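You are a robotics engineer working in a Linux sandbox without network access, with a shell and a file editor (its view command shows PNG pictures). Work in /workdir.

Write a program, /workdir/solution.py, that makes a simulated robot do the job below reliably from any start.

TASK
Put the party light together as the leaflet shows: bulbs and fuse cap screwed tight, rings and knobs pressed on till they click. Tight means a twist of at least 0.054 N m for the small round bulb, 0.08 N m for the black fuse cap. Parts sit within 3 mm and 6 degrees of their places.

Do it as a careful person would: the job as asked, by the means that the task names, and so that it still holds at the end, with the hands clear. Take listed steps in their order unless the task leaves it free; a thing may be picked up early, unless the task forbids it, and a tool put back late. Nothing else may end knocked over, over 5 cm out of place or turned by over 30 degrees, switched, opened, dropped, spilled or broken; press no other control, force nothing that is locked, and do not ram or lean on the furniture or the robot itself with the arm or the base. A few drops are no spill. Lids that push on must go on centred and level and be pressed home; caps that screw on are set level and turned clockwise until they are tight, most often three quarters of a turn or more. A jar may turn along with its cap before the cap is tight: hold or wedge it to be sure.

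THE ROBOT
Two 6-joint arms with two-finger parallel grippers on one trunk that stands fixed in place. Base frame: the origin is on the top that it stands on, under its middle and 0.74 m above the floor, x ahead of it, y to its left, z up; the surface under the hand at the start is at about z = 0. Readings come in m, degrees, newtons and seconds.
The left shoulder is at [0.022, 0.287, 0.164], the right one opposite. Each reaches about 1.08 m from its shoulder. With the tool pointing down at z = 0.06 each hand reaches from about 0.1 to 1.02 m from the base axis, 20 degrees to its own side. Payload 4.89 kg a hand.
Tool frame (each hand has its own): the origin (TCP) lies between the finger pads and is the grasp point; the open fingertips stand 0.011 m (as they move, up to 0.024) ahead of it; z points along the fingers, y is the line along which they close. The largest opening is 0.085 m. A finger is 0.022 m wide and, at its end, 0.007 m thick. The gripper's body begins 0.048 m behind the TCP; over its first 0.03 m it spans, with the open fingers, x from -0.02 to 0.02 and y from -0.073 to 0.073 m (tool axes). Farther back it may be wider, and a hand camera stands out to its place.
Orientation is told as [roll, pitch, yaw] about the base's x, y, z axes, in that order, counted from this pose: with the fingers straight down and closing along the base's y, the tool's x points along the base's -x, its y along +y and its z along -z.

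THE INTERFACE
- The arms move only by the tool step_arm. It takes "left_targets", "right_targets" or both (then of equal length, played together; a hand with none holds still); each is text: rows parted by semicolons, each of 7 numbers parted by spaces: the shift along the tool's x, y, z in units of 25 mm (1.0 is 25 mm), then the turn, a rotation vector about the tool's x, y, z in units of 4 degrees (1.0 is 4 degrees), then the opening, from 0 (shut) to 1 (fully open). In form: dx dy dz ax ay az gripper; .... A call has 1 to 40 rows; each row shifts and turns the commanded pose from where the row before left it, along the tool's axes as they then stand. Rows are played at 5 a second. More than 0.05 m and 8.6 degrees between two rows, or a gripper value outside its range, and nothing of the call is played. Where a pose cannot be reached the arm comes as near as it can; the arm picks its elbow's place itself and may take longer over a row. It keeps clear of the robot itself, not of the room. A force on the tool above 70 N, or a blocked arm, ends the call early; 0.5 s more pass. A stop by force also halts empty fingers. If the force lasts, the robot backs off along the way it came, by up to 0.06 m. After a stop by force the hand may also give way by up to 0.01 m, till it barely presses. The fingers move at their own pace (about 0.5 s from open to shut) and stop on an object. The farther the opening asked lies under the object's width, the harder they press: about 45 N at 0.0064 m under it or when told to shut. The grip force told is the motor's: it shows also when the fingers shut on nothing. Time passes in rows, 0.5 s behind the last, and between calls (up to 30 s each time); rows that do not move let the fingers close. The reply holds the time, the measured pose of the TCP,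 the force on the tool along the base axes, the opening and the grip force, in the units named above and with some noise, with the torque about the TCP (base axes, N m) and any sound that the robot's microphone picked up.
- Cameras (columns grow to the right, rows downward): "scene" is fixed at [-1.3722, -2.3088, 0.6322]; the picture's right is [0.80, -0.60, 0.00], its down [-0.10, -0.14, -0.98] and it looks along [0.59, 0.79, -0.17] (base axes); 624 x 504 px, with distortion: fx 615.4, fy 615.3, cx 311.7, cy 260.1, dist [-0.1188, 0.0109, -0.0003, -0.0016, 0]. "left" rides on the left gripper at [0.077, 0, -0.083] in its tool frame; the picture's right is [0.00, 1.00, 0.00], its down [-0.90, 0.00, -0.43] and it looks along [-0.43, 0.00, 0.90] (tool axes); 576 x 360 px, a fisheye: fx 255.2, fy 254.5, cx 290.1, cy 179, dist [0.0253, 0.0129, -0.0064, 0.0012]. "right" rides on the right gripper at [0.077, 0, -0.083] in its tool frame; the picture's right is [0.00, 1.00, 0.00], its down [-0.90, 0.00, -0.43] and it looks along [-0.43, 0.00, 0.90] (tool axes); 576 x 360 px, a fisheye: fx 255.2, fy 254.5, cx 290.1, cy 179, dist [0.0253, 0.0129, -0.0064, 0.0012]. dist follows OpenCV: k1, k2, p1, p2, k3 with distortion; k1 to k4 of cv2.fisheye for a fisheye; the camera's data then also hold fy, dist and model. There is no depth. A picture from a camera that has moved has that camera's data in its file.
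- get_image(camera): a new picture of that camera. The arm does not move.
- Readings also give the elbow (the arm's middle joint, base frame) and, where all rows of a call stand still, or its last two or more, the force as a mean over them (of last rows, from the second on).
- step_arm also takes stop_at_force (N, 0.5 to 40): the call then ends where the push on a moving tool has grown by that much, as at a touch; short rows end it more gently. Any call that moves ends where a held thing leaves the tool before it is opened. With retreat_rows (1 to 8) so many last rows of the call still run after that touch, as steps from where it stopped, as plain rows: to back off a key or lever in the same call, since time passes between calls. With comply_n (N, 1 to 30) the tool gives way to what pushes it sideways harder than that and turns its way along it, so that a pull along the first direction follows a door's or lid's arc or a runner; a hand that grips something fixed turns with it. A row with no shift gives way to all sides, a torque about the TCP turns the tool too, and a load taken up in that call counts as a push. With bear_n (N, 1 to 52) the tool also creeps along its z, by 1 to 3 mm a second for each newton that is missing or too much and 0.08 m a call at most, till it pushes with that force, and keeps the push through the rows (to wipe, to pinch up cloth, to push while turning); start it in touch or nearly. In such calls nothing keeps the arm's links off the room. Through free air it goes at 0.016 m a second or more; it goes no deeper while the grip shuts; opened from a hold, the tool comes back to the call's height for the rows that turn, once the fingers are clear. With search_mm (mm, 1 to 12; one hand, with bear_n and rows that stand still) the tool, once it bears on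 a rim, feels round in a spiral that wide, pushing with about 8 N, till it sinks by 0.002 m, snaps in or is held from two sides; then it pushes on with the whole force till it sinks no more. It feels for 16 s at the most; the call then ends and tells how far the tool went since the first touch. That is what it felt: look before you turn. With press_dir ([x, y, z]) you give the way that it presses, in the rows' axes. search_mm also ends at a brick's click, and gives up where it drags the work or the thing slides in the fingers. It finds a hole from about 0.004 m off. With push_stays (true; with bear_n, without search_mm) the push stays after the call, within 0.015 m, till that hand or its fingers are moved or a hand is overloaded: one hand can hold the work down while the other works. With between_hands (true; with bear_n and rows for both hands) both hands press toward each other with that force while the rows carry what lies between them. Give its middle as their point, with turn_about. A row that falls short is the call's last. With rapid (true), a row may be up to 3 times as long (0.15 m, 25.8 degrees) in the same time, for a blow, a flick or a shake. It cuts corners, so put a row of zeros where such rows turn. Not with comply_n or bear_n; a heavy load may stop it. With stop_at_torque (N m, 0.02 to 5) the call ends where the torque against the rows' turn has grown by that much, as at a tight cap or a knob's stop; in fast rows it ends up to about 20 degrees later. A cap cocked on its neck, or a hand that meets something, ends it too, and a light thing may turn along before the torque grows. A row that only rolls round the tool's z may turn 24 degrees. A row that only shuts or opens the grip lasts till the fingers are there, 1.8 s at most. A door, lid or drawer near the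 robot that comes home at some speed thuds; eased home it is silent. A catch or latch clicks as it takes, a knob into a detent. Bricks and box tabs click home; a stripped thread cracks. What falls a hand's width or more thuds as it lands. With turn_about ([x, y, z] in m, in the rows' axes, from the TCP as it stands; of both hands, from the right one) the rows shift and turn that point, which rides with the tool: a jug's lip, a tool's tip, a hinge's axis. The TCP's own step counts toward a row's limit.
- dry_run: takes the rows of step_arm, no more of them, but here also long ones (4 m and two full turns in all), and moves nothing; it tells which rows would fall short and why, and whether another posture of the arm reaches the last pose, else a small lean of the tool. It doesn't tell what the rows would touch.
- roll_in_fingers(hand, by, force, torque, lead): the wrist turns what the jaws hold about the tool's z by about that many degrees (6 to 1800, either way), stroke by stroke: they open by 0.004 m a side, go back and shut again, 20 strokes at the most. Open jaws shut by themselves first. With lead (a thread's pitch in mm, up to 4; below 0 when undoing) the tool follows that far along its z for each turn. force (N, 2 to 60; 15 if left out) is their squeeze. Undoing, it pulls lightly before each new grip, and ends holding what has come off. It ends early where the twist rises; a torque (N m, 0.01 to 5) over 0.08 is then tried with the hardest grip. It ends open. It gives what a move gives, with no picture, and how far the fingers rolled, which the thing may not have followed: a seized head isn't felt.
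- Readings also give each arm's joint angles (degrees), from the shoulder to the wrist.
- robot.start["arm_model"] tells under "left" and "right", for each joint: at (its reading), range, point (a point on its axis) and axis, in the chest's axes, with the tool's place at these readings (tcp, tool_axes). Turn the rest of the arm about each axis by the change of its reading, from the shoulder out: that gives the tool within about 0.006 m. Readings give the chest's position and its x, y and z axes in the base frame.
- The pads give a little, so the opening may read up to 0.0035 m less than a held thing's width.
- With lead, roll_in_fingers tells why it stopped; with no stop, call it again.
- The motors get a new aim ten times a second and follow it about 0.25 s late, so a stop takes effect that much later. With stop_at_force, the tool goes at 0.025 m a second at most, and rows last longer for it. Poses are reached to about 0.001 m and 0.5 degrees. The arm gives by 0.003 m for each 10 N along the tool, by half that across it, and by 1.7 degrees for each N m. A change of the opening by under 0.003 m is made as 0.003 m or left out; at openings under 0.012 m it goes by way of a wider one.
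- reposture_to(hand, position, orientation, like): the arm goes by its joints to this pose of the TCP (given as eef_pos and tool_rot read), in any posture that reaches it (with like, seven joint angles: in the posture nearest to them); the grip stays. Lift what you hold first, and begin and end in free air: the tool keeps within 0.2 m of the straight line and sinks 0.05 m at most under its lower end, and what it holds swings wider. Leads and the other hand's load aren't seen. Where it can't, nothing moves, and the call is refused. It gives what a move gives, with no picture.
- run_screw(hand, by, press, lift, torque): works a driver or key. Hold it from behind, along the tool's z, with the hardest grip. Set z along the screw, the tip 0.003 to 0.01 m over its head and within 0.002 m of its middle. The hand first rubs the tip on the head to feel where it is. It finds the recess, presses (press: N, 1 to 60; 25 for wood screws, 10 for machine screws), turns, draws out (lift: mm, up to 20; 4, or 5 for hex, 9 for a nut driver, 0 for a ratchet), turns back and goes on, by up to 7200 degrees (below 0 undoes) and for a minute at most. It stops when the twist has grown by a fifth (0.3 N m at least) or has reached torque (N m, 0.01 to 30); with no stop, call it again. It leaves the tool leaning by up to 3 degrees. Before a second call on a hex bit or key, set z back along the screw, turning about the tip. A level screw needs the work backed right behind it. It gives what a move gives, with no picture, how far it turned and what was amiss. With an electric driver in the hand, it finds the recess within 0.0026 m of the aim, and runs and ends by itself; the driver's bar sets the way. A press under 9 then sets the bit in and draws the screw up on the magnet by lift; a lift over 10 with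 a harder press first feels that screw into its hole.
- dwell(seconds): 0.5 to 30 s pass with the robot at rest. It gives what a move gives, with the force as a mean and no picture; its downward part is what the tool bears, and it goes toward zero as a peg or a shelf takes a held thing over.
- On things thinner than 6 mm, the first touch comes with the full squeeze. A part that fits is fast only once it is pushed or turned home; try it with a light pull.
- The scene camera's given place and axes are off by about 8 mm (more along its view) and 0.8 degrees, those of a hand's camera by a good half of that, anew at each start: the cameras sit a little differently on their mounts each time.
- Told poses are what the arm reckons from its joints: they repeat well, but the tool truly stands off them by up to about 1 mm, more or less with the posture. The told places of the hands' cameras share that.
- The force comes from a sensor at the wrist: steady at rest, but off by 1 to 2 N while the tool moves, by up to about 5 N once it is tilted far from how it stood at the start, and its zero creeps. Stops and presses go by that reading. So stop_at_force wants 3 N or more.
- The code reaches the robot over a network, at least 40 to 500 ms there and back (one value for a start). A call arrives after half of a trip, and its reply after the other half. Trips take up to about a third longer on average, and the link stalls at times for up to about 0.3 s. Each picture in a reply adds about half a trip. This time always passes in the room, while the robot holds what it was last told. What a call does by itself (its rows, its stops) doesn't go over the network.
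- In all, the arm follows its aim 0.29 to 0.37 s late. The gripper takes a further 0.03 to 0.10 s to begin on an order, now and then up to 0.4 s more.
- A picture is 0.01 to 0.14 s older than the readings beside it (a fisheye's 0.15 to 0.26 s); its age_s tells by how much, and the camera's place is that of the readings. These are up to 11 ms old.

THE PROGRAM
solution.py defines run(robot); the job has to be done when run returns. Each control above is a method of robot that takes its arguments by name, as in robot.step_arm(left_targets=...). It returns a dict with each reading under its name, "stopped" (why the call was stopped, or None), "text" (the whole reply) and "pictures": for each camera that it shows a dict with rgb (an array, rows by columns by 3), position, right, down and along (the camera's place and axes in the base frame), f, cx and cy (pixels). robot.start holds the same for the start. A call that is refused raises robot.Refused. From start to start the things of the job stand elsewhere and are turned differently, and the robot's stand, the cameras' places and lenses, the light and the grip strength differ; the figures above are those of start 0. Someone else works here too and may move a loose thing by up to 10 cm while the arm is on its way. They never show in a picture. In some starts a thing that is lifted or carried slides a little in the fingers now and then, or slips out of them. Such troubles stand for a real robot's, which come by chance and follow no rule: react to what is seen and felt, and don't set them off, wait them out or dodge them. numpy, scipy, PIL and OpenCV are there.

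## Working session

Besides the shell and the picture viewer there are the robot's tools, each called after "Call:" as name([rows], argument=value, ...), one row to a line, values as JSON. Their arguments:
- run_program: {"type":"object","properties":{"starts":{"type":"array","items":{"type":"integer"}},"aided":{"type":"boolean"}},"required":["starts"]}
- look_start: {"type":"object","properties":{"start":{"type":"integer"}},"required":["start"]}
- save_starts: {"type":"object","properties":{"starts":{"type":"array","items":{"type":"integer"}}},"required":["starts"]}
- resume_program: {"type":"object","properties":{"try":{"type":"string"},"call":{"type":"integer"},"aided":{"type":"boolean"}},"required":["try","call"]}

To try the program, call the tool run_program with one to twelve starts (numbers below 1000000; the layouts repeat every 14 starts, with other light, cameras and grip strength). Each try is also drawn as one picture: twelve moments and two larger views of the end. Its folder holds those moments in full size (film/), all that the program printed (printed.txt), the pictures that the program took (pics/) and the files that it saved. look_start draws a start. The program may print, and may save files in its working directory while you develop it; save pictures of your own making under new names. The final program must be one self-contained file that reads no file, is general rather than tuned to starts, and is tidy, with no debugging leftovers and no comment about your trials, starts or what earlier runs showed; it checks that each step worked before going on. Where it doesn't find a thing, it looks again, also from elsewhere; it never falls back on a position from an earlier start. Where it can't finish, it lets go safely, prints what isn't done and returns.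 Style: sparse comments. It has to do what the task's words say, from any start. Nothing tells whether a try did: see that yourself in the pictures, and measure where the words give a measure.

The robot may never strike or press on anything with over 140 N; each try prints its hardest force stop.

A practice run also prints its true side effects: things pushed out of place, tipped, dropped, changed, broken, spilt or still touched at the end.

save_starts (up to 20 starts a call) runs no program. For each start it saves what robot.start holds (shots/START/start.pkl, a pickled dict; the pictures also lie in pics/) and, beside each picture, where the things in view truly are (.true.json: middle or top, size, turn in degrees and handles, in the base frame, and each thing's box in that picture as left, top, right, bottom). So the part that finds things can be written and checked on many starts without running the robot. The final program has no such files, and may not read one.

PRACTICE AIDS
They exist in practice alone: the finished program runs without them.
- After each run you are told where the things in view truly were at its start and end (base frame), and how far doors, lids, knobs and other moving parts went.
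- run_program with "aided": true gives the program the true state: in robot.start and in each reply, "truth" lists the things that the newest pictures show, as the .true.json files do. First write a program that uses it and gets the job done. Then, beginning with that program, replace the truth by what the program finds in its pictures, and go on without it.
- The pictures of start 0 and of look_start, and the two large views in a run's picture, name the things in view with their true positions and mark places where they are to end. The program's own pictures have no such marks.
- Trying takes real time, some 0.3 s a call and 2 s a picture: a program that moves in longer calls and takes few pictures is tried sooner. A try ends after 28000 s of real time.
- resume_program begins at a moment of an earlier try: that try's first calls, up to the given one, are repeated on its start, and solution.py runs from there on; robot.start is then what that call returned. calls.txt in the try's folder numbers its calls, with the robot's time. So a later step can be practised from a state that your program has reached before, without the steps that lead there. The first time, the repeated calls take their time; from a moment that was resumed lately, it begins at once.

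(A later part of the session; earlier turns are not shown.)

Call:
run_program(starts=[235,236,237,238,239,240,241,242,243,244,245,246])

```text
start 235: the program ran to its end; ended at 1682 s after 695 calls; force stops 0; side effects: none; picture: runs/049_start235/film.png
truly, at the start (base frame, m): party light case middle [0.305, 0.04, 0.039], turned -90.0 degrees; lamp reflector middle [0.46, 0.058, 0.007], turned -103.0 degrees; red lamp dome middle [0.324, 0.492, 0.026], turned 80.0 degrees; yellow lamp dome middle [0.408, 0.344, 0.026], turned 171.0 degrees; lamp reflector middle [0.207, 0.485, 0.007], turned 9.0 degrees; green lamp dome middle [0.458, 0.153, 0.026], turned -120.0 degrees; lamp reflector middle [0.451, 0.257, 0.007], turned 102.0 degrees; blue lamp dome middle [0.14, 0.273, 0.026], turned 43.0 degrees; cartridge fuse middle [0.218, -0.381, 0.021], turned -88.0 degrees; small round bulb middle [0.501, -0.336, 0.01], turned 10.0 degrees; chrome dome ring middle [0.146, 0.006, 0.007], turned -127.0 degrees; small round bulb middle [0.391, -0.331, 0.01], turned 52.0 degrees; chrome dome ring middle [0.305, -0.227, 0.007], turned -54.0 degrees; small round bulb middle [0.497, -0.4, 0.01], turned -56.0 degrees; chrome dome ring middle [0.406, -0.235, 0.007], turned 151.0 degrees; small round bulb middle [0.408, -0.516, 0.01], turned 144.0 degrees
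truly, at the end (base frame, m): party light case middle [0.306, 0.04, 0.039], turned -90.0 degrees; red lamp dome middle [0.334, 0.172, 0.09], turned 79.0 degrees; yellow lamp dome middle [0.334, 0.084, 0.09], turned 131.0 degrees; green lamp dome middle [0.333, -0.004, 0.09], turned 165.0 degrees; blue lamp dome middle [0.333, -0.092, 0.09], turned -78.0 degrees; cartridge fuse middle [0.259, -0.092, 0.074], turned 48.0 degrees; chrome dome ring middle [0.333, 0.171, 0.065], turned -54.0 degrees; chrome dome ring middle [0.332, -0.093, 0.065], turned -39.0 degrees; chrome dome ring middle [0.332, -0.005, 0.065], turned 112.0 degrees; cream control knob middle [0.26, 0.172, 0.069], turned 106.0 degrees; cream control knob middle [0.26, 0.1, 0.069], turned 84.0 degrees; black fuse cap middle [0.259, -0.092, 0.084], turned 140.0 degrees

start 236: the program ran to its end; ended at 1565 s after 1044 calls; force stops 0; side effects: none; picture: runs/049_start236/film.png
truly, at the start (base frame, m): party light case middle [0.296, 0.047, 0.039], turned -91.0 degrees; lamp reflector middle [0.339, 0.361, 0.007], turned 163.0 degrees; red lamp dome middle [0.273, 0.451, 0.026], turned -89.0 degrees; lamp reflector middle [0.085, 0.304, 0.007], turned -158.0 degrees; yellow lamp dome middle [0.468, 0.208, 0.026], turned -92.0 degrees; lamp reflector middle [0.193, 0.397, 0.007], turned 155.0 degrees; green lamp dome middle [0.174, 0.52, 0.026], turned 137.0 degrees; lamp reflector middle [0.154, 0.09, 0.007], turned -84.0 degrees; blue lamp dome middle [0.431, 0.468, 0.026], turned 11.0 degrees; cartridge fuse middle [0.223, -0.395, 0.021], turned -91.0 degrees; small round bulb middle [0.452, -0.008, 0.01], turned 88.0 degrees; chrome dome ring middle [0.361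, -0.25, 0.007], turned -17.0 degrees; small round bulb middle [0.53, -0.326, 0.01], turned 5.0 degrees; chrome dome ring middle [0.448, -0.512, 0.007], turned -101.0 degrees; small round bulb middle [0.118, 0.026, 0.01], turned 14.0 degrees; chrome dome ring middle [0.496, -0.234, 0.007], turned 139.0 degrees
truly, at the end (base frame, m): party light case middle [0.296, 0.047, 0.039], turned -91.0 degrees; red lamp dome middle [0.327, 0.177, 0.09], turned -74.0 degrees; yellow lamp dome middle [0.468, 0.208, 0.026], turned -92.0 degrees; blue lamp dome middle [0.431, 0.468, 0.026], turned 11.0 degrees; cartridge fuse middle [0.223, -0.395, 0.021], turned -91.0 degrees; chrome dome ring middle [0.361, -0.25, 0.007], turned -17.0 degrees; chrome dome ring middle [0.448, -0.512, 0.007], turned -101.0 degrees; chrome dome ring middle [0.411, -0.334, 0.007], turned 179.0 degrees; cream control knob middle [0.15, -0.2, 0.009], turned -27.0 degrees; cream control knob middle [0.426, -0.055, 0.009], turned 125.0 degrees; black fuse cap middle [0.321, -0.428, 0.012], turned 2.0 degrees; bulb block middle [0.225, -0.296, 0.008], turned -91.0 degrees
Stopped: the left arm doesn't get clear of the table. Not done: yellow dome, green dome, blue dome, red ring, yellow ring, green ring, blue ring, fuse, cap, knob, knob

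start 237: the program ran to its end; ended at 1688 s after 694 calls; force stops 0; side effects: none; picture: runs/049_start237/film.png
truly, at the start (base frame, m): party light case middle [0.305, 0.14, 0.039], turned -90.0 degrees; lamp reflector middle [0.294, 0.393, 0.007], turned -156.0 degrees; red lamp dome middle [0.149, 0.256, 0.026], turned 106.0 degrees; lamp reflector middle [0.176, 0.167, 0.007], turned -56.0 degrees; yellow lamp dome middle [0.372, 0.56, 0.026], turned 19.0 degrees; lamp reflector middle [0.131, 0.561, 0.007], turned -155.0 degrees; green lamp dome middle [0.305, 0.643, 0.026], turned -94.0 degrees; lamp reflector middle [0.388, 0.452, 0.007], turned 78.0 degrees; blue lamp dome middle [0.408, 0.372, 0.026], turned 150.0 degrees; cartridge fuse middle [0.278, -0.311, 0.021], turned -80.0 degrees; small round bulb middle [0.126, -0.192, 0.01], turned -142.0 degrees; chrome dome ring middle [0.519, -0.279, 0.007], turned -25.0 degrees; small round bulb middle [0.06, -0.099, 0.01], turned -72.0 degrees; chrome dome ring middle [0.377, -0.172, 0.007], turned -84.0 degrees; small round bulb middle [0.145, -0.039, 0.01], turned 135.0 degrees; chrome dome ring middle [0.149, 0.071, 0.007], turned -132.0 degrees
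truly, at the end (base frame, m): party light case middle [0.304, 0.139, 0.039], turned -91.0 degrees; red lamp dome middle [0.333, 0.27, 0.09], turned 106.0 degrees; yellow lamp dome middle [0.332, 0.182, 0.09], turned 2.0 degrees; green lamp dome middle [0.331, 0.095, 0.09], turned 101.0 degrees; blue lamp dome middle [0.329, 0.007, 0.09], turned 90.0 degrees; chrome dome ring middle [0.332, 0.27, 0.065], turned 35.0 degrees; chrome dome ring middle [0.331, 0.182, 0.065], turned -53.0 degrees; chrome dome ring middle [0.329, 0.006, 0.065], turned -131.0 degrees; chrome dome ring middle [0.33, 0.094, 0.065], turned 123.0 degrees; cream control knob middle [0.258, 0.199, 0.069], turned 118.0 degrees; cream control knob middle [0.259, 0.271, 0.069], turned 64.0 degrees; black fuse cap middle [0.256, 0.007, 0.084], turned -178.0 degrees; insulating tape middle [0.6, -0.39, 0.01], turned -90.0 degrees

start 238: the program ran to its end; ended at 1960 s after 807 calls; force stops 0; side effects: none; picture: runs/049_start238/film.png
truly, at the start (base frame, m): party light case middle [0.353, -0.007, 0.039], turned -91.0 degrees; lamp reflector middle [0.296, 0.43, 0.007], turned -86.0 degrees; red lamp dome middle [0.013, 0.198, 0.026], turned -86.0 degrees; lamp reflector middle [0.151, 0.114, 0.007], turned 126.0 degrees; yellow lamp dome middle [0.398, 0.278, 0.026], turned -11.0 degrees; lamp reflector middle [0.222, 0.222, 0.007], turned -121.0 degrees; green lamp dome middle [0.193, 0.348, 0.026], turned -37.0 degrees; lamp reflector middle [0.348, 0.359, 0.007], turned 133.0 degrees; blue lamp dome middle [0.311, 0.266, 0.026], turned 170.0 degrees; cartridge fuse middle [0.228, -0.436, 0.021], turned -90.0 degrees; small round bulb middle [0.218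, -0.045, 0.01], turned -107.0 degrees; chrome dome ring middle [0.162, 0.036, 0.007], turned -94.0 degrees; small round bulb middle [0.348, -0.246, 0.01], turned -153.0 degrees; chrome dome ring middle [0.043, -0.301, 0.007], turned 172.0 degrees; small round bulb middle [0.145, -0.526, 0.01], turned 56.0 degrees; chrome dome ring middle [0.358, -0.503, 0.007], turned -81.0 degrees
truly, at the end (base frame, m): party light case middle [0.353, -0.007, 0.039], turned -91.0 degrees; red lamp dome middle [0.383, 0.125, 0.09], turned -116.0 degrees; yellow lamp dome middle [0.382, 0.036, 0.09], turned 18.0 degrees; green lamp dome middle [0.379, -0.051, 0.09], turned 175.0 degrees; blue lamp dome middle [0.377, -0.139, 0.09], turned 124.0 degrees; cartridge fuse middle [0.304, -0.138, 0.074], turned 90.0 degrees; chrome dome ring middle [0.376, -0.139, 0.065], turned -139.0 degrees; chrome dome ring middle [0.381, 0.037, 0.065], turned -147.0 degrees; chrome dome ring middle [0.383, 0.125, 0.065], turned 10.0 degrees; chrome dome ring middle [0.379, -0.051, 0.065], turned -141.0 degrees; cream control knob middle [0.308, 0.054, 0.069], turned -82.0 degrees; cream control knob middle [0.31, 0.126, 0.069], turned -107.0 degrees; black fuse cap middle [0.304, -0.137, 0.084], turned -132.0 degrees; insulating tape middle [0.6, -0.54, 0.01], turned -90.0 degrees; wire basket middle [0.6, 0.43, 0.075], turned -86.0 degrees; dish soap middle [0.65, -0.43, 0.113], turned -102.0 degrees

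start 239: the program ran to its end; ended at 1928 s after 768 calls; force stops 0; side effects: none; picture: runs/049_start239/film.png
truly, at the start (base frame, m): party light case middle [0.229, 0.139, 0.039], turned 1.0 degrees; lamp reflector middle [0.4, 0.588, 0.007], turned -132.0 degrees; red lamp dome middle [0.317, 0.35, 0.026], turned 106.0 degrees; lamp reflector middle [0.269, 0.494, 0.007], turned -24.0 degrees; yellow lamp dome middle [0.309, 0.646, 0.026], turned -16.0 degrees; lamp reflector middle [0.191, 0.386, 0.007], turned -3.0 degrees; green lamp dome middle [0.211, 0.565, 0.026], turned 100.0 degrees; lamp reflector middle [0.122, 0.314, 0.007], turned 150.0 degrees; blue lamp dome middle [0.403, 0.355, 0.026], turned -87.0 degrees; cartridge fuse middle [0.163, -0.259, 0.021], turned -94.0 degrees; small round bulb middle [0.406, -0.138, 0.01], turned 171.0 degrees; chrome dome ring middle [0.563, -0.234, 0.007], turned 164.0 degrees; small round bulb middle [0.413, -0.01, 0.01], turned -160.0 degrees; chrome dome ring middle [0.298, -0.33, 0.007], turned 1.0 degrees; small round bulb middle [0.592, -0.153, 0.01], turned 76.0 degrees; chrome dome ring middle [0.303, -0.073, 0.007], turned -164.0 degrees
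truly, at the end (base frame, m): party light case middle [0.227, 0.142, 0.039], turned 0.0 degrees; red lamp dome middle [0.094, 0.168, 0.09], turned -166.0 degrees; yellow lamp dome middle [0.183, 0.169, 0.09], turned 43.0 degrees; green lamp dome middle [0.27, 0.169, 0.09], turned -80.0 degrees; blue lamp dome middle [0.359, 0.169, 0.09], turned -132.0 degrees; chrome dome ring middle [0.183, 0.169, 0.065], turned -61.0 degrees; chrome dome ring middle [0.359, 0.169, 0.065], turned 60.0 degrees; chrome dome ring middle [0.095, 0.169, 0.065], turned -19.0 degrees; chrome dome ring middle [0.271, 0.169, 0.065], turned 56.0 degrees; cream control knob middle [0.095, 0.096, 0.069], turned 138.0 degrees; cream control knob middle [0.167, 0.096, 0.069], turned -76.0 degrees; black fuse cap middle [0.359, 0.096, 0.084], turned -79.0 degrees; wire basket middle [0.6, 0.58, 0.075], turned -86.0 degrees

start 240: the program ran to its end; ended at 1546 s after 719 calls; force stops 0; side effects: none; picture: runs/049_start240/film.png
truly, at the start (base frame, m): party light case middle [0.301, -0.058, 0.039], turned -89.0 degrees; lamp reflector middle [0.423, 0.404, 0.007], turned 143.0 degrees; red lamp dome middle [0.125, 0.229, 0.026], turned -58.0 degrees; lamp reflector middle [0.226, 0.237, 0.007], turned 55.0 degrees; yellow lamp dome middle [0.415, 0.266, 0.026], turned 65.0 degrees; lamp reflector middle [0.422, -0.01, 0.007], turned -8.0 degrees; green lamp dome middle [0.129, -0.014, 0.026], turned 174.0 degrees; lamp reflector middle [0.11, 0.074, 0.007], turned -20.0 degrees; blue lamp dome middle [0.261, 0.377, 0.026], turned -11.0 degrees; cartridge fuse middle [0.215, -0.478, 0.021], turned -87.0 degrees; small round bulb middle [0.419, -0.316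, 0.01], turned 69.0 degrees; chrome dome ring middle [0.132, -0.567, 0.007], turned -52.0 degrees; small round bulb middle [0.352, -0.287, 0.01], turned 146.0 degrees; chrome dome ring middle [0.341, -0.381, 0.007], turned 12.0 degrees; small round bulb middle [0.56, -0.327, 0.01], turned -130.0 degrees; chrome dome ring middle [0.473, -0.556, 0.007], turned -178.0 degrees
truly, at the end (base frame, m): party light case middle [0.301, -0.058, 0.039], turned -89.0 degrees; red lamp dome middle [0.327, 0.074, 0.09], turned -59.0 degrees; yellow lamp dome middle [0.328, -0.014, 0.09], turned 94.0 degrees; lamp reflector middle [0.33, -0.19, 0.071], turned -84.0 degrees; green lamp dome middle [0.329, -0.101, 0.09], turned 111.0 degrees; blue lamp dome middle [0.33, -0.189, 0.09], turned -132.0 degrees; cartridge fuse middle [0.257, -0.191, 0.074], turned 16.0 degrees; small round bulb middle [0.33, -0.189, 0.085], turned 49.0 degrees; chrome dome ring middle [0.329, -0.101, 0.065], turned -52.0 degrees; chrome dome ring middle [0.328, -0.013, 0.065], turned 83.0 degrees; chrome dome ring middle [0.33, -0.189, 0.065], turned -118.0 degrees; chrome dome ring middle [0.326, 0.075, 0.065], turned -95.0 degrees; cream control knob middle [0.254, 0.002, 0.069], turned 179.0 degrees; cream control knob middle [0.253, 0.074, 0.069], turned -135.0 degrees; black fuse cap middle [0.257, -0.19, 0.084], turned 11.0 degrees; insulating tape middle [0.6, -0.59, 0.01], turned -90.0 degrees

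start 241: the program ran to its end; ended at 1720 s after 736 calls; force stops 0; side effects: none; picture: runs/049_start241/film.png
truly, at the start (base frame, m): party light case middle [0.328, 0.052, 0.039], turned -89.0 degrees; lamp reflector middle [0.235, 0.463, 0.007], turned -43.0 degrees; red lamp dome middle [0.178, 0.338, 0.026], turned 72.0 degrees; lamp reflector middle [0.144, 0.145, 0.007], turned 175.0 degrees; yellow lamp dome middle [0.35, 0.446, 0.026], turned -107.0 degrees; lamp reflector middle [0.163, 0.528, 0.007], turned -27.0 degrees; green lamp dome middle [0.056, 0.115, 0.026], turned -14.0 degrees; lamp reflector middle [0.291, 0.34, 0.007], turned -75.0 degrees; blue lamp dome middle [0.424, 0.315, 0.026], turned -101.0 degrees; cartridge fuse middle [0.218, -0.402, 0.021], turned -89.0 degrees; small round bulb middle [0.12, -0.065, 0.01], turned 77.0 degrees; chrome dome ring middle [0.446, -0.301, 0.007], turned -125.0 degrees; small round bulb middle [0.21, 0.156, 0.01], turned -37.0 degrees; chrome dome ring middle [0.271, -0.496, 0.007], turned -67.0 degrees; small round bulb middle [0.195, 0.04, 0.01], turned 108.0 degrees; chrome dome ring middle [0.389, -0.199, 0.007], turned -176.0 degrees
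truly, at the end (base frame, m): party light case middle [0.328, 0.052, 0.039], turned -89.0 degrees; red lamp dome middle [0.355, 0.184, 0.09], turned 27.0 degrees; yellow lamp dome middle [0.355, 0.096, 0.09], turned -106.0 degrees; green lamp dome middle [0.356, 0.008, 0.09], turned -44.0 degrees; blue lamp dome middle [0.357, -0.08, 0.09], turned -177.0 degrees; chrome dome ring middle [0.356, -0.08, 0.065], turned -68.0 degrees; chrome dome ring middle [0.355, 0.096, 0.065], turned 24.0 degrees; chrome dome ring middle [0.354, 0.184, 0.065], turned -161.0 degrees; chrome dome ring middle [0.356, 0.008, 0.065], turned 136.0 degrees; cream control knob middle [0.281, 0.183, 0.069], turned -100.0 degrees; cream control knob middle [0.282, 0.111, 0.069], turned -172.0 degrees; black fuse cap middle [0.283, -0.081, 0.084], turned -65.0 degrees; wire basket middle [0.6, 0.48, 0.075], turned -86.0 degrees; insulating tape middle [0.6, -0.49, 0.01], turned -90.0 degrees; dish soap middle [0.65, -0.38, 0.113], turned -102.0 degrees; bulb block middle [0.216, -0.302, 0.008], turned -89.0 degrees

start 242: the program ran to its end; ended at 2102 s after 801 calls; force stops 0; side effects: none; picture: runs/049_start242/film.png
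truly, at the start (base frame, m): party light case middle [0.305, 0.14, 0.039], turned -90.0 degrees; lamp reflector middle [0.179, 0.659, 0.007], turned -177.0 degrees; red lamp dome middle [0.422, 0.569, 0.026], turned 158.0 degrees; lamp reflector middle [0.16, 0.253, 0.007], turned -108.0 degrees; yellow lamp dome middle [0.307, 0.681, 0.026], turned 94.0 degrees; lamp reflector middle [0.26, 0.395, 0.007], turned -19.0 degrees; green lamp dome middle [0.226, 0.511, 0.026], turned 91.0 degrees; lamp reflector middle [0.441, 0.318, 0.007], turned 7.0 degrees; blue lamp dome middle [0.328, 0.491, 0.026], turned -57.0 degrees; cartridge fuse middle [0.255, -0.292, 0.021], turned -83.0 degrees; small round bulb middle [0.434, 0.144, 0.01], turned -138.0 degrees; chrome dome ring middle [0.357, -0.181, 0.007], turned 58.0 degrees; small round bulb middle [0.434, -0.066, 0.01], turned 115.0 degrees; chrome dome ring middle [0.121, -0.015, 0.007], turned 160.0 degrees; small round bulb middle [0.226, -0.366, 0.01], turned 120.0 degrees; chrome dome ring middle [0.476, -0.248, 0.007], turned -34.0 degrees
truly, at the end (base frame, m): party light case middle [0.305, 0.14, 0.039], turned -90.0 degrees; red lamp dome middle [0.333, 0.272, 0.09], turned 173.0 degrees; yellow lamp dome middle [0.332, 0.183, 0.09], turned 11.0 degrees; green lamp dome middle [0.332, 0.096, 0.09], turned 0.0 degrees; blue lamp dome middle [0.332, 0.008, 0.09], turned -147.0 degrees; chrome dome ring middle [0.332, 0.184, 0.065], turned 103.0 degrees; chrome dome ring middle [0.331, 0.008, 0.065], turned 85.0 degrees; chrome dome ring middle [0.332, 0.272, 0.065], turned 25.0 degrees; chrome dome ring middle [0.331, 0.096, 0.065], turned 152.0 degrees; cream control knob middle [0.259, 0.2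, 0.069], turned -18.0 degrees; cream control knob middle [0.259, 0.272, 0.069], turned 47.0 degrees; black fuse cap middle [0.258, 0.008, 0.084], turned -70.0 degrees; insulating tape middle [0.6, -0.39, 0.01], turned -90.0 degrees

start 243: the program ran to its end; ended at 1767 s after 722 calls; force stops 0; side effects: none; picture: runs/049_start243/film.png
truly, at the start (base frame, m): party light case middle [0.28, 0.13, 0.039], turned -90.0 degrees; lamp reflector middle [0.437, 0.265, 0.007], turned -152.0 degrees; red lamp dome middle [0.198, 0.539, 0.026], turned -125.0 degrees; lamp reflector middle [0.147, 0.317, 0.007], turned -18.0 degrees; yellow lamp dome middle [0.339, 0.424, 0.026], turned -147.0 degrees; lamp reflector middle [0.305, 0.557, 0.007], turned 101.0 degrees; green lamp dome middle [0.415, 0.666, 0.026], turned -145.0 degrees; lamp reflector middle [0.246, 0.66, 0.007], turned 172.0 degrees; blue lamp dome middle [0.426, 0.438, 0.026], turned 172.0 degrees; cartridge fuse middle [0.228, -0.33, 0.021], turned -94.0 degrees; small round bulb middle [0.356, -0.336, 0.01], turned -93.0 degrees; chrome dome ring middle [0.121, -0.098, 0.007], turned 103.0 degrees; small round bulb middle [0.086, -0.007, 0.01], turned 113.0 degrees; chrome dome ring middle [0.346, -0.133, 0.007], turned -102.0 degrees; small round bulb middle [0.432, -0.31, 0.01], turned -114.0 degrees; chrome dome ring middle [0.095, 0.079, 0.007], turned -169.0 degrees
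truly, at the end (base frame, m): party light case middle [0.28, 0.13, 0.039], turned -90.0 degrees; red lamp dome middle [0.309, 0.262, 0.09], turned -127.0 degrees; yellow lamp dome middle [0.308, 0.174, 0.09], turned -177.0 degrees; green lamp dome middle [0.307, 0.086, 0.09], turned 123.0 degrees; blue lamp dome middle [0.307, -0.001, 0.09], turned 98.0 degrees; chrome dome ring middle [0.308, 0.262, 0.065], turned 102.0 degrees; chrome dome ring middle [0.307, 0.086, 0.065], turned -176.0 degrees; chrome dome ring middle [0.306, -0.002, 0.065], turned -140.0 degrees; chrome dome ring middle [0.307, 0.174, 0.065], turned -177.0 degrees; cream control knob middle [0.235, 0.263, 0.069], turned -137.0 degrees; cream control knob middle [0.235, 0.191, 0.069], turned 171.0 degrees; black fuse cap middle [0.233, -0.001, 0.084], turned 0.0 degrees; wire basket middle [0.6, 0.58, 0.075], turned -86.0 degrees

start 244: the program ran to its end; ended at 2677 s after 1273 calls; force stops 0; side effects: none; picture: runs/049_start244/film.png
truly, at the start (base frame, m): party light case middle [0.305, 0.14, 0.039], turned -90.0 degrees; lamp reflector middle [0.18, 0.184, 0.007], turned -155.0 degrees; red lamp dome middle [0.357, 0.408, 0.026], turned -106.0 degrees; lamp reflector middle [0.068, 0.305, 0.007], turned -91.0 degrees; yellow lamp dome middle [0.425, 0.507, 0.026], turned 27.0 degrees; lamp reflector middle [0.176, 0.109, 0.007], turned -64.0 degrees; green lamp dome middle [0.185, 0.508, 0.026], turned 95.0 degrees; lamp reflector middle [0.177, 0.423, 0.007], turned -144.0 degrees; blue lamp dome middle [0.325, 0.582, 0.026], turned 12.0 degrees; cartridge fuse middle [0.244, -0.279, 0.021], turned -104.0 degrees; small round bulb middle [0.178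, 0.033, 0.01], turned -45.0 degrees; chrome dome ring middle [0.447, 0.083, 0.007], turned 114.0 degrees; small round bulb middle [0.374, -0.155, 0.01], turned -108.0 degrees; chrome dome ring middle [0.383, -0.225, 0.007], turned -79.0 degrees; small round bulb middle [0.473, -0.207, 0.01], turned 135.0 degrees; chrome dome ring middle [0.444, -0.122, 0.007], turned 15.0 degrees
truly, at the end (base frame, m): party light case middle [0.305, 0.14, 0.039], turned -90.0 degrees; red lamp dome middle [0.333, 0.272, 0.09], turned -75.0 degrees; yellow lamp dome middle [0.333, 0.184, 0.09], turned 12.0 degrees; green lamp dome middle [0.333, 0.096, 0.09], turned 8.0 degrees; blue lamp dome middle [0.332, 0.009, 0.09], turned -94.0 degrees; chrome dome ring middle [0.333, 0.272, 0.065], turned -170.0 degrees; chrome dome ring middle [0.333, 0.184, 0.065], turned -50.0 degrees; chrome dome ring middle [0.332, 0.008, 0.065], turned 30.0 degrees; chrome dome ring middle [0.332, 0.096, 0.065], turned -41.0 degrees; cream control knob middle [0.26, 0.2, 0.069], turned 123.0 degrees; cream control knob middle [0.26, 0.272, 0.069], turned -155.0 degrees; black fuse cap middle [0.259, 0.008, 0.084], turned -13.0 degrees; insulating tape middle [0.6, -0.39, 0.01], turned -90.0 degrees

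start 245: the program ran to its end; ended at 1872 s after 813 calls; force stops 0; side effects: none; picture: runs/049_start245/film.png
truly, at the start (base frame, m): party light case middle [0.281, 0.017, 0.039], turned 169.0 degrees; lamp reflector middle [0.195, 0.396, 0.007], turned 150.0 degrees; red lamp dome middle [0.365, 0.329, 0.026], turned 118.0 degrees; lamp reflector middle [0.186, 0.47, 0.007], turned -55.0 degrees; yellow lamp dome middle [0.374, 0.224, 0.026], turned 62.0 degrees; lamp reflector middle [0.217, 0.173, 0.007], turned 107.0 degrees; green lamp dome middle [0.427, 0.436, 0.026], turned 92.0 degrees; lamp reflector middle [0.445, 0.373, 0.007], turned -174.0 degrees; blue lamp dome middle [0.291, 0.225, 0.026], turned 20.0 degrees; cartridge fuse middle [0.223, -0.341, 0.021], turned -90.0 degrees; small round bulb middle [0.351, -0.499, 0.01], turned -112.0 degrees; chrome dome ring middle [0.508, -0.26, 0.007], turned -101.0 degrees; small round bulb middle [0.31, -0.173, 0.01], turned -51.0 degrees; chrome dome ring middle [0.249, -0.439, 0.007], turned -24.0 degrees; small round bulb middle [0.39, -0.385, 0.01], turned 2.0 degrees; chrome dome ring middle [0.034, -0.095, 0.007], turned 166.0 degrees
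truly, at the end (base frame, m): party light case middle [0.28, 0.016, 0.039], turned 169.0 degrees; red lamp dome middle [0.405, -0.036, 0.09], turned 74.0 degrees; yellow lamp dome middle [0.319, -0.019, 0.09], turned 15.0 degrees; green lamp dome middle [0.232, -0.003, 0.09], turned -43.0 degrees; blue lamp dome middle [0.146, 0.013, 0.09], turned -25.0 degrees; cartridge fuse middle [0.16, 0.086, 0.074], turned -60.0 degrees; chrome dome ring middle [0.405, -0.036, 0.065], turned -131.0 degrees; chrome dome ring middle [0.232, -0.003, 0.065], turned -35.0 degrees; chrome dome ring middle [0.146, 0.014, 0.065], turned -104.0 degrees; chrome dome ring middle [0.318, -0.019, 0.065], turned -115.0 degrees; cream control knob middle [0.419, 0.036, 0.069], turned 99.0 degrees; cream control knob middle [0.348, 0.049, 0.069], turned -72.0 degrees; black fuse cap middle [0.159, 0.086, 0.084], turned -164.0 degrees; insulating tape middle [0.6, -0.49, 0.01], turned -90.0 degrees; dish soap middle [0.65, -0.38, 0.113], turned -102.0 degrees

start 246: the program ran to its end; ended at 1690 s after 686 calls; force stops 0; side effects: none; picture: runs/049_start246/film.png
truly, at the start (base frame, m): party light case middle [0.288, -0.012, 0.039], turned -92.0 degrees; lamp reflector middle [0.399, 0.306, 0.007], turned -175.0 degrees; red lamp dome middle [0.399, 0.474, 0.026], turned 86.0 degrees; lamp reflector middle [0.266, 0.304, 0.007], turned 178.0 degrees; yellow lamp dome middle [0.019, 0.151, 0.026], turned -148.0 degrees; lamp reflector middle [0.306, 0.224, 0.007], turned -150.0 degrees; green lamp dome middle [0.215, 0.411, 0.026], turned 98.0 degrees; lamp reflector middle [0.155, 0.089, 0.007], turned 123.0 degrees; blue lamp dome middle [0.434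, 0.014, 0.026], turned -166.0 degrees; cartridge fuse middle [0.183, -0.446, 0.021], turned -81.0 degrees; small round bulb middle [0.384, -0.432, 0.01], turned -175.0 degrees; chrome dome ring middle [0.307, -0.266, 0.007], turned -91.0 degrees; small round bulb middle [0.272, -0.436, 0.01], turned 51.0 degrees; chrome dome ring middle [0.503, -0.286, 0.007], turned -80.0 degrees; small round bulb middle [0.137, -0.029, 0.01], turned -10.0 degrees; chrome dome ring middle [0.41, -0.26, 0.007], turned -82.0 degrees
truly, at the end (base frame, m): party light case middle [0.288, -0.012, 0.039], turned -92.0 degrees; red lamp dome middle [0.321, 0.119, 0.09], turned 117.0 degrees; lamp reflector middle [0.314, -0.056, 0.071], turned 149.0 degrees; yellow lamp dome middle [0.317, 0.031, 0.09], turned -120.0 degrees; green lamp dome middle [0.314, -0.056, 0.09], turned -51.0 degrees; lamp reflector middle [0.311, -0.145, 0.071], turned 108.0 degrees; blue lamp dome middle [0.311, -0.144, 0.09], turned 179.0 degrees; chrome dome ring middle [0.31, -0.145, 0.065], turned -77.0 degrees; chrome dome ring middle [0.32, 0.119, 0.065], turned 39.0 degrees; small round bulb middle [0.31, -0.145, 0.085], turned 18.0 degrees; chrome dome ring middle [0.317, 0.031, 0.065], turned -36.0 degrees; small round bulb middle [0.314, -0.057, 0.085], turned 78.0 degrees; chrome dome ring middle [0.314, -0.057, 0.065], turned 78.0 degrees; cream control knob middle [0.247, 0.122, 0.069], turned 150.0 degrees; cream control knob middle [0.244, 0.05, 0.069], turned 37.0 degrees; black fuse cap middle [0.237, -0.142, 0.084], turned 146.0 degrees
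```

```bash
cd /workdir; cmp solution.py tmp/final3.py && echo same; python3 - <<'EOF'
import itertools
L=[l.split() for l in open('runs/049_start236/calls.txt')]
L=[l for l in L if l and l[0].isdigit()]
out=[]
for k,g in itertools.groupby(L,key=lambda l:l[3]):
    g=list(g); out.append(f"{g[0][0]}@{g[0][1]} {k[:4]}x{len(g)}")
i=[n for n,o in enumerate(out) if 'roll' in o][-1]
print(len(out)); print('; '.join(out[i:]))
EOF
ls runs/049_start236/pics | tail -30 | tr '\n' ' '; ls runs/049_start236/film
```

```text
same
393
413@952.8 rollx1; 414@953.9 stepx2; 416@956.5 dry_x1; 417@961.4 stepx1; 418@961.4 dry_x1; 419@964.5 stepx1; 420@964.6 dry_x1; 421@964.7 get_x1; 422@968.0 stepx1; 423@968.0 get_x1; 424@969.6 stepx1; 425@969.7 get_x1; 426@971.1 dry_x1; 427@973.0 stepx1; 428@973.1 dry_x1; 429@973.2 get_x1; 430@976.4 stepx1; 431@976.5 get_x1; 432@977.9 stepx5; 437@987.0 dry_x1; 438@990.9 stepx1; 439@991.0 dry_x1; 440@991.0 get_x1; 441@992.8 stepx1; 442@992.9 get_x1; 443@994.3 stepx5; 448@1008.0 get_x1; 449@1008.2 dry_x1; 450@1013.3 stepx1; 451@1013.4 get_x1; 452@1014.0 dry_x1; 453@1018.5 stepx1; 454@1018.6 get_x1; 455@1019.2 dry_x1; 456@1027.3 stepx1; 457@1027.4 dry_x1; 458@1034.3 stepx1; 459@1034.4 get_x1; 460@1035.2 dry_x1; 461@1041.5 stepx1; 462@1041.6 dry_x1; 463@1046.3 stepx1; 464@1046.4 get_x1; 465@1047.1 dry_x1; 466@1055.8 stepx2; 468@1057.2 dry_x1; 469@1064.5 stepx1; 470@1064.6 get_x1; 471@1065.6 dry_x1; 472@1072.9 stepx1; 473@1073.0 dry_x1; 474@1081.5 stepx1; 475@1081.7 dry_x1; 476@1090.2 stepx1; 477@1090.3 dry_x1; 478@1093.0 stepx1; 479@1093.1 dry_x1; 480@1100.4 stepx1; 481@1100.7 dry_x1; 482@1108.0 stepx1; 483@1108.1 dry_x1; 484@1116.9 stepx2; 486@1119.3 get_x1; 487@1120.1 dry_x1; 488@1128.8 stepx2; 490@1130.2 dry_x1; 491@1136.5 stepx1; 492@1136.5 get_x1; 493@1137.5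 dry_x1; 494@1142.8 stepx1; 495@1142.9 get_x1; 496@1144.3 dry_x1; 497@1149.6 stepx1; 498@1149.7 get_x1; 499@1150.3 dry_x1; 500@1152.6 stepx1; 501@1152.7 get_x1; 502@1153.4 dry_x1; 503@1156.5 stepx1; 504@1156.6 get_x1; 505@1157.5 dry_x1; 506@1160.8 stepx1; 507@1160.8 dry_x1; 508@1169.5 stepx2; 510@1172.7 dry_x1; 511@1175.0 stepx1; 512@1175.1 get_x1; 513@1213.4 stepx2; 515@1274.8 dry_x1; 516@1277.5 stepx1; 517@1277.6 get_x1; 518@1315.9 stepx1; 519@1318.7 dry_x177; 696@1379.6 stepx1; 697@1379.7 dry_x2; 699@1384.9 stepx1; 700@1385.0 get_x1; 701@1386.0 dry_x1; 702@1393.5 stepx1; 703@1393.6 dry_x1; 704@1402.4 stepx2; 706@1405.5 get_x1; 707@1406.2 dry_x1; 708@1414.9 stepx1; 709@1415.0 get_x1; 710@1416.0 dry_x1; 711@1422.5 stepx1; 712@1422.6 dry_x2; 714@1431.6 stepx2; 716@1433.0 get_x1; 717@1433.8 dry_x5; 722@1439.3 stepx1; 723@1439.4 dry_x14; 737@1451.1 stepx1; 738@1451.5 dry_x49; 787@1470.4 stepx1; 788@1470.8 dry_x58; 846@1497.2 stepx1; 847@1497.5 dry_x54; 901@1522.7 stepx1; 902@1523.0 dry_x41; 943@1536.9 stepx1; 944@1537.3 dry_x37; 981@1549.2 stepx1; 982@1549.5 dry_x35; 1017@1560.5 stepx1; 1018@1560.9 dry_x27
505_right.json 505_right.png 511_right.json 511_right.png 517_left.json 517_left.png 534_right.json 534_right.png 540_left.json 540_left.png 543_left.json 543_left.png 546_left.json 546_left.png 549_left.json 549_left.png 552_left.json 552_left.png 561_right.json 561_right.png 567_right.json 567_right.png 751_right.json 751_right.png 758_left.json 758_left.png 761_left.json 761_left.png 768_left.json 768_left.png 00_0s.png
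01_39s.png
02_103s.png
03_133s.png
04_194s.png
05_271s.png
06_382s.png
07_658s.png
08_985s.png
09_1161s.png
10_1386s.png
11_1565s.png
```

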